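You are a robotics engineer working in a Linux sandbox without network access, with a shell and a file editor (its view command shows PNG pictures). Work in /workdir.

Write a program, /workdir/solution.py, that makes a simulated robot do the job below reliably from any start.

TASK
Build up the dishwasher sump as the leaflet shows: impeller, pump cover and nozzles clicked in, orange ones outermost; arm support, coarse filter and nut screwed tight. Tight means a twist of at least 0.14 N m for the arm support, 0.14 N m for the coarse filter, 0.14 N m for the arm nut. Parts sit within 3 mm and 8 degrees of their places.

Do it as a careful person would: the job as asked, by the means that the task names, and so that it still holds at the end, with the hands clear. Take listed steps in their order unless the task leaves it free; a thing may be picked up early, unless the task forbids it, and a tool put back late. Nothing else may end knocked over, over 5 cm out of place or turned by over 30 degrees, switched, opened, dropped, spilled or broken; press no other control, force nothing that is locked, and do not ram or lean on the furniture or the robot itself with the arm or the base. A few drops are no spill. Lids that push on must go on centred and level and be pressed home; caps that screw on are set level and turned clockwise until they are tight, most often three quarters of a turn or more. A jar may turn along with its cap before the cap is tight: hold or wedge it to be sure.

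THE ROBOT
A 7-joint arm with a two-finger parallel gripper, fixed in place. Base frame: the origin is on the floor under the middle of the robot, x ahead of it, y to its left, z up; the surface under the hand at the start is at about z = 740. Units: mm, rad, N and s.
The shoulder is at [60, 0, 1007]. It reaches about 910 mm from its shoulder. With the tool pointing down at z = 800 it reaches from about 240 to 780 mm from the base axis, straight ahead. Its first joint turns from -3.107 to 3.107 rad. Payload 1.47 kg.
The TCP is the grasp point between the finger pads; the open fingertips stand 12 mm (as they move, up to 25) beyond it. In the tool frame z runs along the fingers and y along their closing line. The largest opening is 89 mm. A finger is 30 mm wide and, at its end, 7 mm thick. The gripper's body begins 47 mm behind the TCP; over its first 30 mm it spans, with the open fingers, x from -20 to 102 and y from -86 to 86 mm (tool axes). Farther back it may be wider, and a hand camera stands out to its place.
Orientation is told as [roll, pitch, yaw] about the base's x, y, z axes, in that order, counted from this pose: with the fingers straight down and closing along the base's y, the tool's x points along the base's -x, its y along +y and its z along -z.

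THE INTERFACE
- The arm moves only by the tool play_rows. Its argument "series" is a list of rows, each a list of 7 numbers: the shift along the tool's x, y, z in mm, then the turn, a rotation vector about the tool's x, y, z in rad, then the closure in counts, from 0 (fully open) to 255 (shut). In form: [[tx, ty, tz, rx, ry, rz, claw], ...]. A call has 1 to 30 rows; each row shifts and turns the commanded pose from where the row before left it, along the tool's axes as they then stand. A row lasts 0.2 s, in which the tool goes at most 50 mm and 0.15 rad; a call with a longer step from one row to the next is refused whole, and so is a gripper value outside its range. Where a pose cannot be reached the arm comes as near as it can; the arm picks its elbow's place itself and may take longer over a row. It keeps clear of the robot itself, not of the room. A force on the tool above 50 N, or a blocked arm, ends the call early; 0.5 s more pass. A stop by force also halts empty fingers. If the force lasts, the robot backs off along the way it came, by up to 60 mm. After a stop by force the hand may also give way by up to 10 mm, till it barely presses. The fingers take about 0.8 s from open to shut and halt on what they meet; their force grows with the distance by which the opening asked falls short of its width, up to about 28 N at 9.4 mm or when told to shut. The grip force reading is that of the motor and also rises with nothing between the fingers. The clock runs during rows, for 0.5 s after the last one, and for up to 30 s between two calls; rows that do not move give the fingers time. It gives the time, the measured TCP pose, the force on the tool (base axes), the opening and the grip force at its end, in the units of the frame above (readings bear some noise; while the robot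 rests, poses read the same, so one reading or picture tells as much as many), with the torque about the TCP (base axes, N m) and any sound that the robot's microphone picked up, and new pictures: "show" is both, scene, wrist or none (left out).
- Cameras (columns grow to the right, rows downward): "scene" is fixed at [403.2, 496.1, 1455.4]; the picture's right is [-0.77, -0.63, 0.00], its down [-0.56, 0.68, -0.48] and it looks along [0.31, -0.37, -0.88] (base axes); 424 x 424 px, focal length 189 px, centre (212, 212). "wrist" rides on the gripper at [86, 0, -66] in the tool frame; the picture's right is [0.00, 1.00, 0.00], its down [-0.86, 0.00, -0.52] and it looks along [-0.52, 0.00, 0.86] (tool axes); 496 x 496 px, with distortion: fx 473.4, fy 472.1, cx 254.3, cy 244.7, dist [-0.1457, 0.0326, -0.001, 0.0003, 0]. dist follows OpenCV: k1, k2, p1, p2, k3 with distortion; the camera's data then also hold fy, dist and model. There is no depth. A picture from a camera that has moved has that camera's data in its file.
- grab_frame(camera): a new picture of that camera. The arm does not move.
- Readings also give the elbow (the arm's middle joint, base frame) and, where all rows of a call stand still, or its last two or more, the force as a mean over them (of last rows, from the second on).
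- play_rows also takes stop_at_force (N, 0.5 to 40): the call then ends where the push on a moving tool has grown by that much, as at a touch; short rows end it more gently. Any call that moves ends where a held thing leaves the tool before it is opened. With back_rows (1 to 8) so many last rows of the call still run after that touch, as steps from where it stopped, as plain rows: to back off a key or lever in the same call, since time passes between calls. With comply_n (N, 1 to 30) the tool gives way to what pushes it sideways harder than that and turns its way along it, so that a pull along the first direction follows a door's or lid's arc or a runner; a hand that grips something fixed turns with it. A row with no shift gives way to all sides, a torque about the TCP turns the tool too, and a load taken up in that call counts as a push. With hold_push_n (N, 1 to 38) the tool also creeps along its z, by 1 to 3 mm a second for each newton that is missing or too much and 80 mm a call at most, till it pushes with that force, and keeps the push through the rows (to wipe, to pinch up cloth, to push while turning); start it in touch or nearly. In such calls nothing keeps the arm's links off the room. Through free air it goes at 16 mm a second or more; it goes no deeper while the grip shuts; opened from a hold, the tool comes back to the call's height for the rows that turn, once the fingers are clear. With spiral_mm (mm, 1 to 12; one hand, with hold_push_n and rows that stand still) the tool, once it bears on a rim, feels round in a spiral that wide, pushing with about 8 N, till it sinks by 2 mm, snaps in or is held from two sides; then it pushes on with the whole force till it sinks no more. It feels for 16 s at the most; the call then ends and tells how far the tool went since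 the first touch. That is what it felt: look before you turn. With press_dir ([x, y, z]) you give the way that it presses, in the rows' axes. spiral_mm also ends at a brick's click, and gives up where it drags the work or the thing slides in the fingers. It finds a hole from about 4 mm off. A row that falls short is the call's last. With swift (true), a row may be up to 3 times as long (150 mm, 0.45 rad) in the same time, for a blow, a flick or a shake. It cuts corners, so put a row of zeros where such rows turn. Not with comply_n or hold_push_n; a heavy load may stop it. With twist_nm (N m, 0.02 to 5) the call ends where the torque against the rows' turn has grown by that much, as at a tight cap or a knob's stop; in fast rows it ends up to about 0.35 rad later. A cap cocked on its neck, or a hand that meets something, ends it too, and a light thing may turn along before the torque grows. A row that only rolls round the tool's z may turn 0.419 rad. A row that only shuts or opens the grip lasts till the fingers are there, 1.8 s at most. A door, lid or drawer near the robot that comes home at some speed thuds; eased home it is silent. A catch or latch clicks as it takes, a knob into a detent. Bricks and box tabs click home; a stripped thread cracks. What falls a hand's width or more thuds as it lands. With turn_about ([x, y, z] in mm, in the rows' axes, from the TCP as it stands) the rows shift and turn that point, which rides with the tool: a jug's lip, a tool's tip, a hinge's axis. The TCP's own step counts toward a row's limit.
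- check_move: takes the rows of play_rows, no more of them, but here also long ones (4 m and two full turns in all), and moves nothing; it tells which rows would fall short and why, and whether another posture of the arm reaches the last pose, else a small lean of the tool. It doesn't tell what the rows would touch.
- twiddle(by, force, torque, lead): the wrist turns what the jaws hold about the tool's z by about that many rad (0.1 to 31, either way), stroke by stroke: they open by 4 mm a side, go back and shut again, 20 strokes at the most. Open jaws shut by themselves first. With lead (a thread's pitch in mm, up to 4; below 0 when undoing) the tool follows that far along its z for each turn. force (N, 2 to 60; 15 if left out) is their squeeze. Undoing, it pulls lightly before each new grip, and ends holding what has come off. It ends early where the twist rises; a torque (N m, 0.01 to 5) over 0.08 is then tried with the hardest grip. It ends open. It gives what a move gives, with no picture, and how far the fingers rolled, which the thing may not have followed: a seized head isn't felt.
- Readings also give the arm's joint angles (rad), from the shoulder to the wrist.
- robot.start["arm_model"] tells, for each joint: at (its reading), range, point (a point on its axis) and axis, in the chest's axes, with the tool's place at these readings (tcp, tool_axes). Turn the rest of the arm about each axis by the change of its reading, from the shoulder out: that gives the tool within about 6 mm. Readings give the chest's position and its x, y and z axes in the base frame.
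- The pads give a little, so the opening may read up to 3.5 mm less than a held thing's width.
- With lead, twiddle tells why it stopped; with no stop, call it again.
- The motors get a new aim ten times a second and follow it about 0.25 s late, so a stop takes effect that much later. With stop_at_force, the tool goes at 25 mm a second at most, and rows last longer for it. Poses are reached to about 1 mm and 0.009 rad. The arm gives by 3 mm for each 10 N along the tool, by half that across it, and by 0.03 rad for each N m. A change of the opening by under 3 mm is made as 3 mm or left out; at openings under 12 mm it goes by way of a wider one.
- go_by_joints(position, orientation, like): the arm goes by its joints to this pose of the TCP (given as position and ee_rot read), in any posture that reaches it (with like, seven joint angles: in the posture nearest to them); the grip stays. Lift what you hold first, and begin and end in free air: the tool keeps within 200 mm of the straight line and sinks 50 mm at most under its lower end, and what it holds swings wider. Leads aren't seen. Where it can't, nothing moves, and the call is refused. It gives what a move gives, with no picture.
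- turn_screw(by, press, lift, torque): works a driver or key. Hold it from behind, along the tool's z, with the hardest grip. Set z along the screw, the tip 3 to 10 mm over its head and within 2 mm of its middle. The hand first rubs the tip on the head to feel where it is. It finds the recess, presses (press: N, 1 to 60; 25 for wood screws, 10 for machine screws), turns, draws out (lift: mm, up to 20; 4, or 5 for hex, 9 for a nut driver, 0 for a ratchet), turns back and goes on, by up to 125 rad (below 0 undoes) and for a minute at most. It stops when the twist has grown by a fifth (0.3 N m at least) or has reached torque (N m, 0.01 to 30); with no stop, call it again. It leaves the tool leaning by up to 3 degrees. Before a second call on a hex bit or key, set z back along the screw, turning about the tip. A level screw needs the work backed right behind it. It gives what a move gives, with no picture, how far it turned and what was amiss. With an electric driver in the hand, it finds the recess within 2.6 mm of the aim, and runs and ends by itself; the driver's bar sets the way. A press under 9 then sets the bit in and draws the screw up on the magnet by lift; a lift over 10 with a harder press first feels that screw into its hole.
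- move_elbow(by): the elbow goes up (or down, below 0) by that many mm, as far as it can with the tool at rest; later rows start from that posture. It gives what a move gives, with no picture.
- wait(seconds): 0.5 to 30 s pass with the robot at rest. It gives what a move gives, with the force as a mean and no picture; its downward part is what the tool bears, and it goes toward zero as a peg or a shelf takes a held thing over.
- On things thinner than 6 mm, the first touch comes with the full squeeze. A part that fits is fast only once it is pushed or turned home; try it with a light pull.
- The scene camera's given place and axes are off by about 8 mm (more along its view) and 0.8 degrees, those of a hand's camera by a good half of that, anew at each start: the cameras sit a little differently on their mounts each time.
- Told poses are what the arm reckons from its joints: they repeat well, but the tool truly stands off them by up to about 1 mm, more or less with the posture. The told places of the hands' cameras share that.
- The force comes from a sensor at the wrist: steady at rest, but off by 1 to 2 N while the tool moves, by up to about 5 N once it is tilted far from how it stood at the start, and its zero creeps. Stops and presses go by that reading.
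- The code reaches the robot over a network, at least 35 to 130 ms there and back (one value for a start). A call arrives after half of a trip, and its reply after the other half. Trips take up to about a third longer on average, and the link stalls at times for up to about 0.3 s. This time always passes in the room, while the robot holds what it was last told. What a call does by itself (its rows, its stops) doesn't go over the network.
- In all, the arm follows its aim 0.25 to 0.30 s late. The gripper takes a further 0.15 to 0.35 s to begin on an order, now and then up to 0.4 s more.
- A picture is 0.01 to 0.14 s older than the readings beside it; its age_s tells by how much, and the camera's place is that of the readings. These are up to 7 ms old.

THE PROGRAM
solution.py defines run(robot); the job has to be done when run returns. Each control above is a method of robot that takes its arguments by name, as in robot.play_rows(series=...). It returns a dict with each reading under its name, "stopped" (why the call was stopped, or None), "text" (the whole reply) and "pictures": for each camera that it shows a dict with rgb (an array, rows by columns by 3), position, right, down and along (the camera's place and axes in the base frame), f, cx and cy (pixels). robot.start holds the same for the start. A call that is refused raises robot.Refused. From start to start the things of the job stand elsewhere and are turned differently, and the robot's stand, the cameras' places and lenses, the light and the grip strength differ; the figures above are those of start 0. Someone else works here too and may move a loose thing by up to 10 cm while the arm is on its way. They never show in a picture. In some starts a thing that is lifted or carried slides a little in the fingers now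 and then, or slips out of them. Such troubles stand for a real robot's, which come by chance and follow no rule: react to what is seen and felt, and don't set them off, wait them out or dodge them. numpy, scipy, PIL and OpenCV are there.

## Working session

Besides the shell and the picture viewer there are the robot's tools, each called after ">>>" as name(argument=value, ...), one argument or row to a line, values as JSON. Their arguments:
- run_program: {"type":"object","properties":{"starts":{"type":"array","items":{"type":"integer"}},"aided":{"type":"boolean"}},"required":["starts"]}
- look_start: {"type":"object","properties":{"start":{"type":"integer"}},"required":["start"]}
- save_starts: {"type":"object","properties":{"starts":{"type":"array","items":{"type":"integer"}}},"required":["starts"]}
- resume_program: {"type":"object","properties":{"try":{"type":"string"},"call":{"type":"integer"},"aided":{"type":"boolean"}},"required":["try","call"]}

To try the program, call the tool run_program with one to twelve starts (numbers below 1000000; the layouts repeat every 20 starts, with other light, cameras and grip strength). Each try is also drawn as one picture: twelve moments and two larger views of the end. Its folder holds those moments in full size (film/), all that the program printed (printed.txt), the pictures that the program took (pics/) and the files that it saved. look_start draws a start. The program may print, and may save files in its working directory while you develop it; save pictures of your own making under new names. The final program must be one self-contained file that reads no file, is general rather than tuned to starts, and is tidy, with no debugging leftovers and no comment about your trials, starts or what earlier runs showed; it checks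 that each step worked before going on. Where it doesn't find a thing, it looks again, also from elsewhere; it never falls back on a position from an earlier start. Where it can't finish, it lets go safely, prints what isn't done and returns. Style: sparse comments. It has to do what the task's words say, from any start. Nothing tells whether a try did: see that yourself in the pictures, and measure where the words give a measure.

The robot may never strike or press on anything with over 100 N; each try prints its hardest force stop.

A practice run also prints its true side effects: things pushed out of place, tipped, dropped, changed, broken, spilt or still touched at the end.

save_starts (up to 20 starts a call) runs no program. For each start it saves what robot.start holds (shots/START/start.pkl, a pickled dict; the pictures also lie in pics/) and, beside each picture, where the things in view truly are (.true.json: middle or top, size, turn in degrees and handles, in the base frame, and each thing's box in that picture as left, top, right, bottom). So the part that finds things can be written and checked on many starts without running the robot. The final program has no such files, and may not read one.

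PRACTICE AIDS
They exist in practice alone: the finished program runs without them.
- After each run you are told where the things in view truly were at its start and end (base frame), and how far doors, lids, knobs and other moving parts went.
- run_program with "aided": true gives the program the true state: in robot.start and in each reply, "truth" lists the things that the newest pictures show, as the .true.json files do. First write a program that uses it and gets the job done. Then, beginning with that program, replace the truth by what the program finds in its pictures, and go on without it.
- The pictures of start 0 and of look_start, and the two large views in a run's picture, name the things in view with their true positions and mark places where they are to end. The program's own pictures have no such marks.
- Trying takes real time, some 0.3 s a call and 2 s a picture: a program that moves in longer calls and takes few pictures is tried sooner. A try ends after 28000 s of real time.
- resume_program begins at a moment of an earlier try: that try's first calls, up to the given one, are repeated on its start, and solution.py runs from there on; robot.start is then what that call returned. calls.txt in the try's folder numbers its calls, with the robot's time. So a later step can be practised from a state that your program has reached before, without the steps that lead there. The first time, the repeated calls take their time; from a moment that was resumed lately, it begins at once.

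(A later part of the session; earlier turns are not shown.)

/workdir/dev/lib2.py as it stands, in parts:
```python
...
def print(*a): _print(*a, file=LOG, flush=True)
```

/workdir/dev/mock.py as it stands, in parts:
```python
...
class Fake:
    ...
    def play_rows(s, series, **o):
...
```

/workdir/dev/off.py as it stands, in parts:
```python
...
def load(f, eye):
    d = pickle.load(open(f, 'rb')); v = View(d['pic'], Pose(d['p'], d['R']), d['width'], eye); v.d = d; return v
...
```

View /workdir/tmp/a.png

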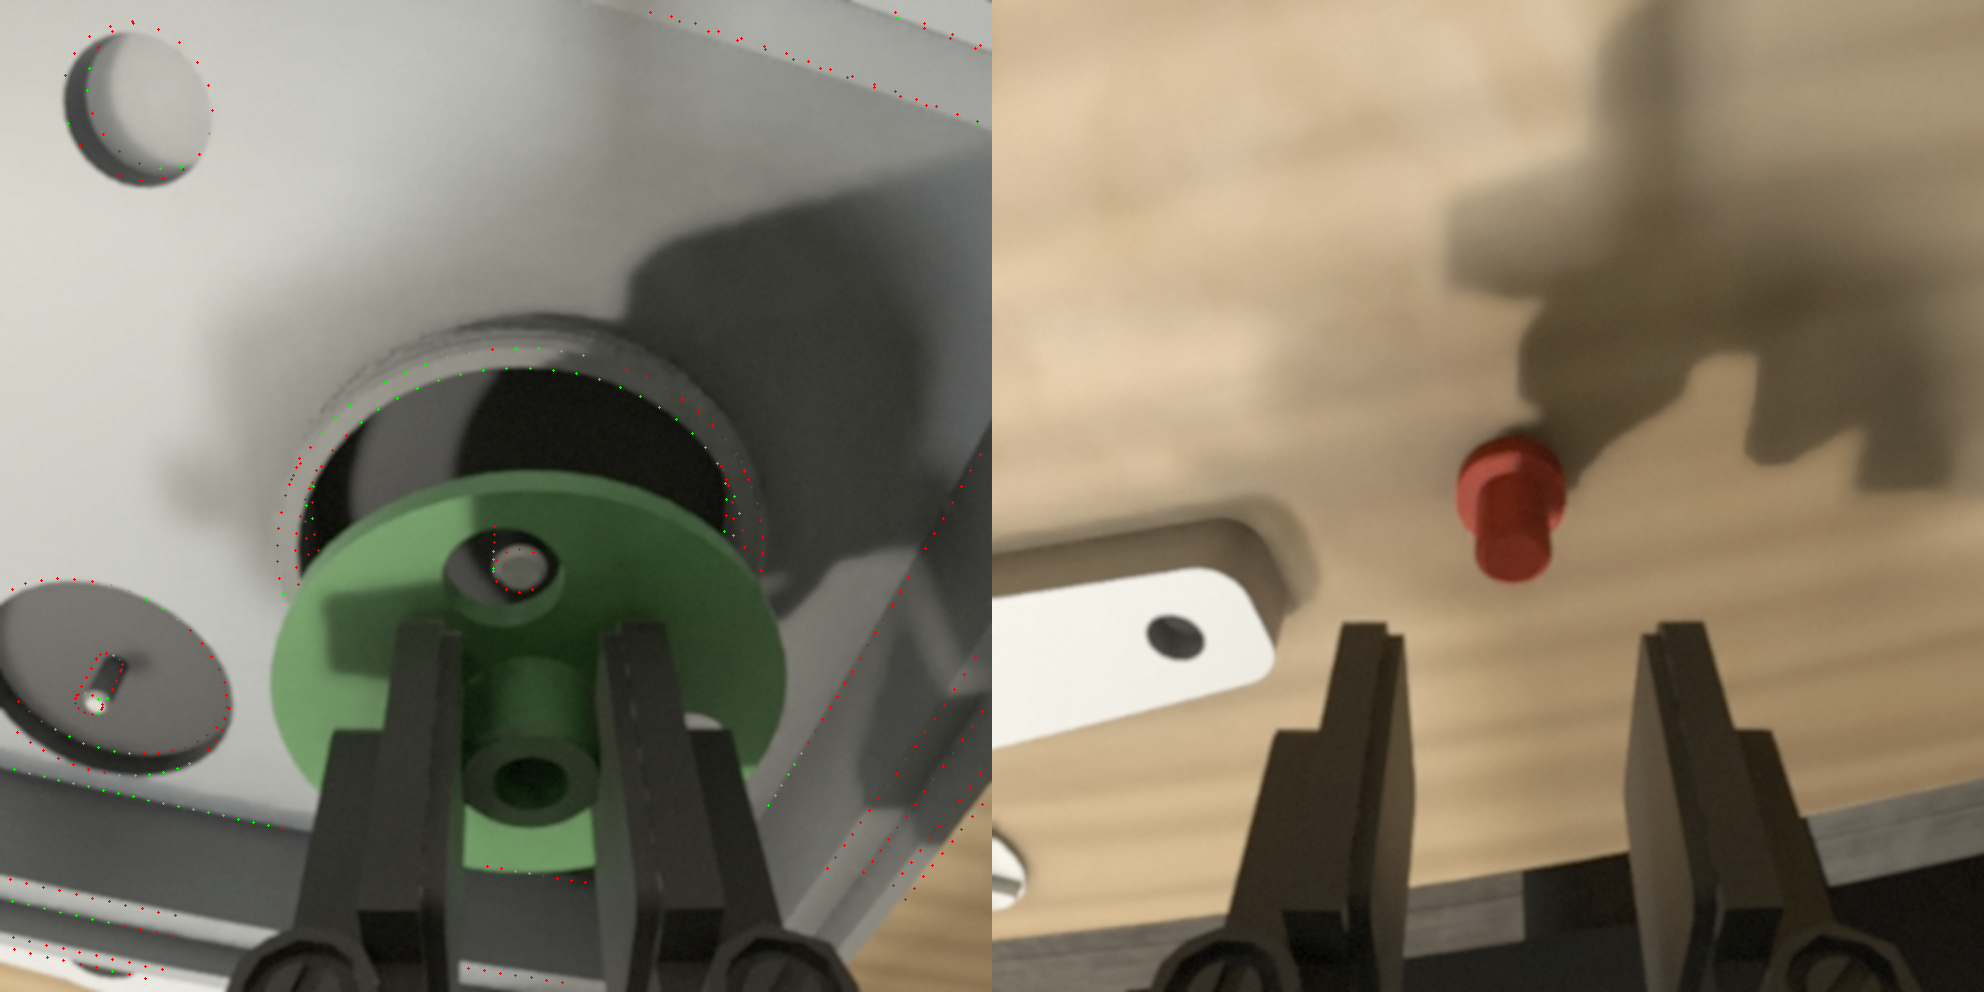

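View /workdir/runs/041_start522/film.png

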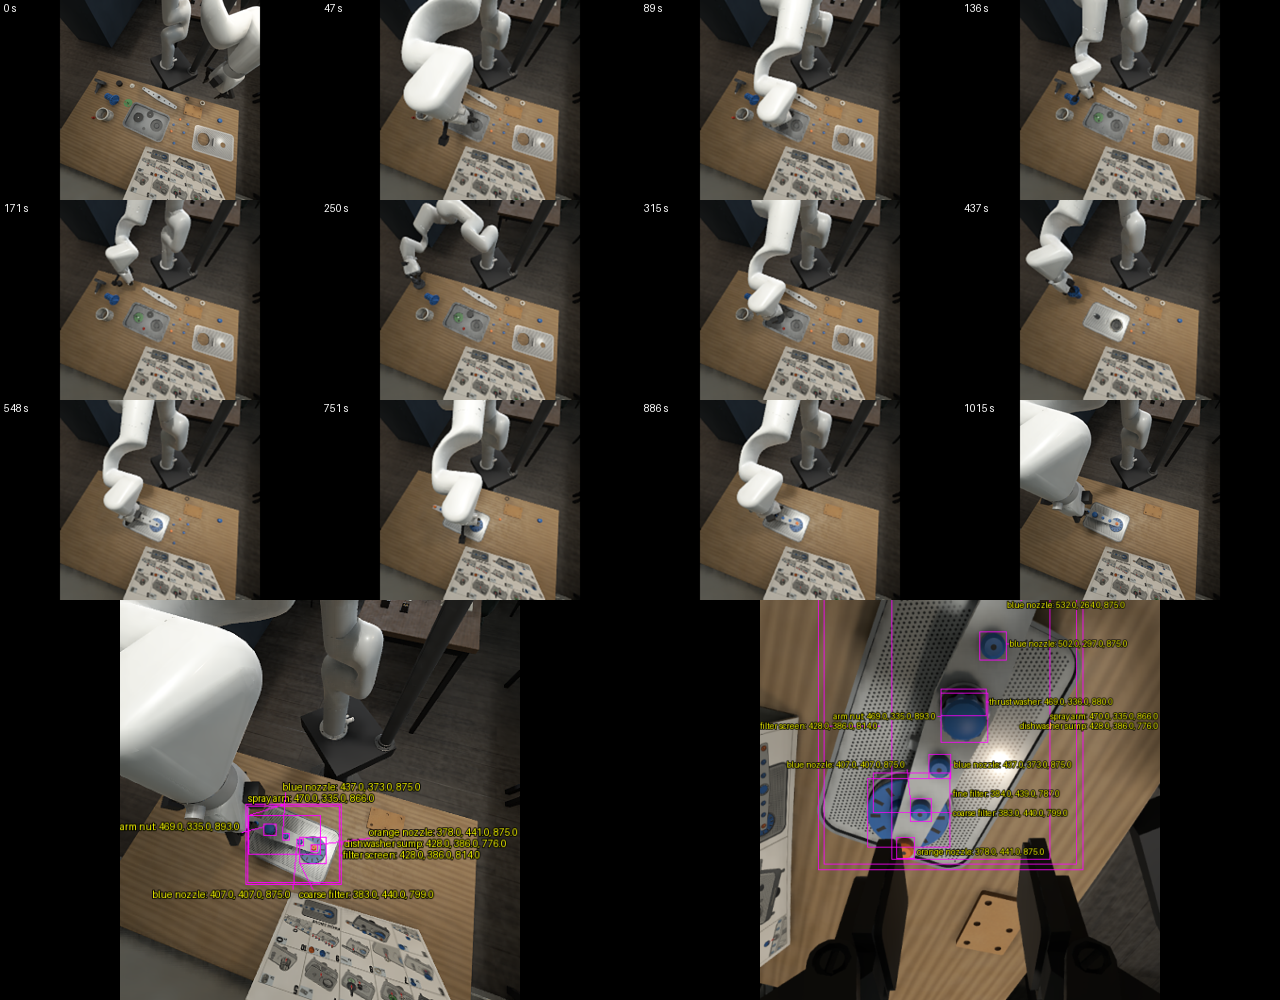

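```bash
cd /workdir && tail -2 runs/041_start522/calls.txt; cat > solution.py <<'E'
def run(robot):
    r = robot.play_rows(series=[[20, 0, -25, 0, 0, 0, 0]] * 4 + [[0] * 7] * 2, show='both')
    for t in r['truth']:
        print(t['name'], t['centre'], t.get('tilt'))
E
```

```text
442 1013.0 s play_rows
443 1014.5 s play_rows
```

>>> resume_program(
  try="041_start522",
  call=443,
  aided=true,
)

```text
start 522: the program ran to its end; ended at 1016 s after 1 calls; force stops 0; side effects: none; picture: runs/042_start522/film.png
truly, at the start (base frame, mm): dishwasher sump middle [428.0, 386.0, 776.0], turned -51.0 degrees; check valve middle [766.0, 177.0, 752.0], turned 6.0 degrees; diverter disc middle [502.0, 184.0, 748.0], turned -45.0 degrees; filter screen middle [92.0, 711.0, 748.0], turned 136.0 degrees; fine filter middle [668.0, 211.0, 783.0], turned -101.0 degrees; bearing ring middle [-6.0, 450.0, 745.0], turned -113.0 degrees; spray arm middle [272.0, 259.0, 750.0], turned 120.0 degrees; thrust washer middle [78.0, 365.0, 744.0], turned -42.0 degrees; pump impeller middle [418.0, 60.0, 749.0], turned 145.0 degrees; pump cover middle [503.0, -1.0, 752.0], turned -150.0 degrees; arm support middle [662.0, -38.0, 765.0], turned -16.0 degrees; coarse filter middle [594.0, 108.0, 774.0], turned 14.0 degrees; orange nozzle middle [214.0, 478.0, 749.0], turned -99.0 degrees; blue nozzle middle [182.0, 532.0, 749.0], turned -21.0 degrees; blue nozzle middle [237.0, 567.0, 749.0], turned 153.0 degrees; blue nozzle middle [274.0, 489.0, 749.0], turned -139.0 degrees
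truly, at the end (base frame, mm): dishwasher sump middle [428.0, 386.0, 776.0], turned -51.0 degrees; filter screen middle [428.0, 386.0, 814.0], turned -50.0 degrees; fine filter middle [384.0, 439.0, 787.0], turned -61.0 degrees; spray arm middle [470.0, 335.0, 866.0], turned 131.0 degrees; thrust washer middle [469.0, 336.0, 880.0], turned -49.0 degrees; coarse filter middle [383.0, 440.0, 799.0], turned -179.0 degrees; orange nozzle middle [378.0, 441.0, 875.0], turned -120.0 degrees; blue nozzle middle [407.0, 407.0, 875.0], turned -42.0 degrees; blue nozzle middle [437.0, 373.0, 875.0], turned 118.0 degrees; blue nozzle middle [502.0, 297.0, 875.0], turned -53.0 degrees; blue nozzle middle [532.0, 264.0, 875.0], turned -48.0 degrees; orange nozzle middle [561.0, 230.0, 875.0], turned -104.0 degrees; arm nut middle [469.0, 335.0, 893.0], turned 157.0 degrees
dishwasher sump [428.0, 386.0, 776.0] 0
filter screen [428.0, 386.0, 814.0] 0
fine filter [384.0, 439.0, 787.0] 0
spray arm [470.0, 335.0, 866.0] 0
thrust washer [469.0, 336.0, 880.0] 0
coarse filter [383.0, 440.0, 799.0] 0
orange nozzle [378.0, 441.0, 875.0] 3
blue nozzle [407.0, 407.0, 875.0] 1
blue nozzle [437.0, 373.0, 875.0] 2
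blue nozzle [502.0, 297.0, 875.0] 1
blue nozzle [532.0, 264.0, 875.0] 1
orange nozzle [561.0, 230.0, 875.0] 2
arm nut [469.0, 335.0, 893.0] 0
```

```bash
cd /workdir && cp dev/final_v9.py solution.py && cmp solution.py runs/041_start522/solution.py && echo "final restored, same as tested"
```

```text
final restored, same as tested
```

```bash
cd /workdir && python3 - <<'E'
import cv2, numpy as np, glob, json
S={500:(550,-7),522:(428,386),545:(537,66),566:(580,2),590:(592,61),611:(505,96),633:(579,207),656:(567,196),677:(486,-4),698:(480,24)}
cols=[]
for s,c in S.items():
    keep=[]
    for f in sorted(glob.glob(f'runs/041_start{s}/pics/*_wrist.png'))[20:]:
        p=np.array(json.load(open(f[:-3]+'json'))['position']); im=cv2.imread(f).astype(int)
        green=((im[...,1]-im[...,2]>12)&(im[...,1]-im[...,0]>20)).sum()
        red=((im[...,2]>2*im[...,1])&(im[...,2]>2*im[...,0])&(im[...,2]>60)).sum()
        if np.hypot(*(p[:2]-c))<190 and p[2]<1010: keep.append((f,green,red))
    g=[i for i,k in enumerate(keep) if k[1]>1500]
    last=g[-1]
    disc=max(keep[1:last+1][:3],key=lambda k:0 if k is keep[0] else k[1])
    pick=[keep[1][0] if s not in (566,656) else keep[3 if s==566 else 4][0]]+[k[0] for k in keep[last-1:last+1]]+[max(keep[last+1:last+4],key=lambda k:k[2])[0]]
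    ims=[]
    for f in pick:
        im=cv2.resize((255*(cv2.imread(f)/255.)**.7).astype(np.uint8),(200,200),interpolation=cv2.INTER_AREA); cv2.putText(im,f'{s}:{f[-13:-10]}',(3,16),0,.5,(0,255,255),2); ims.append(im)
    cols.append(np.vstack(ims))
cv2.imwrite('tmp/a.png',np.hstack(cols))
E
```

```text
(no output)
```

View /workdir/tmp/a.png

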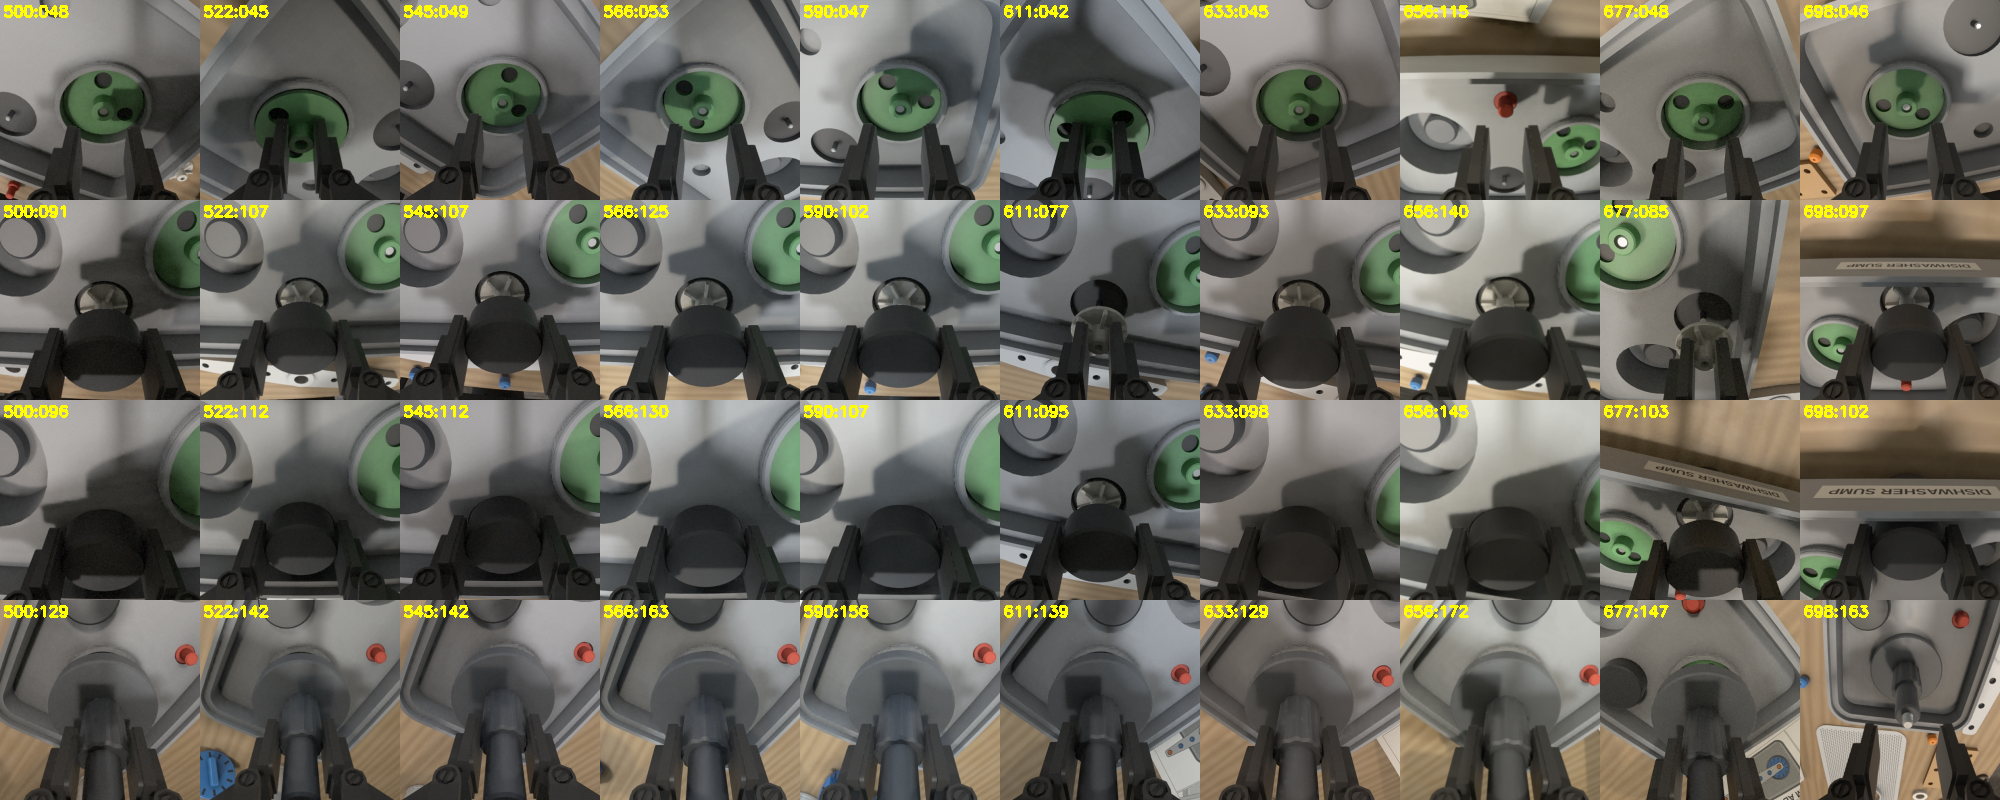

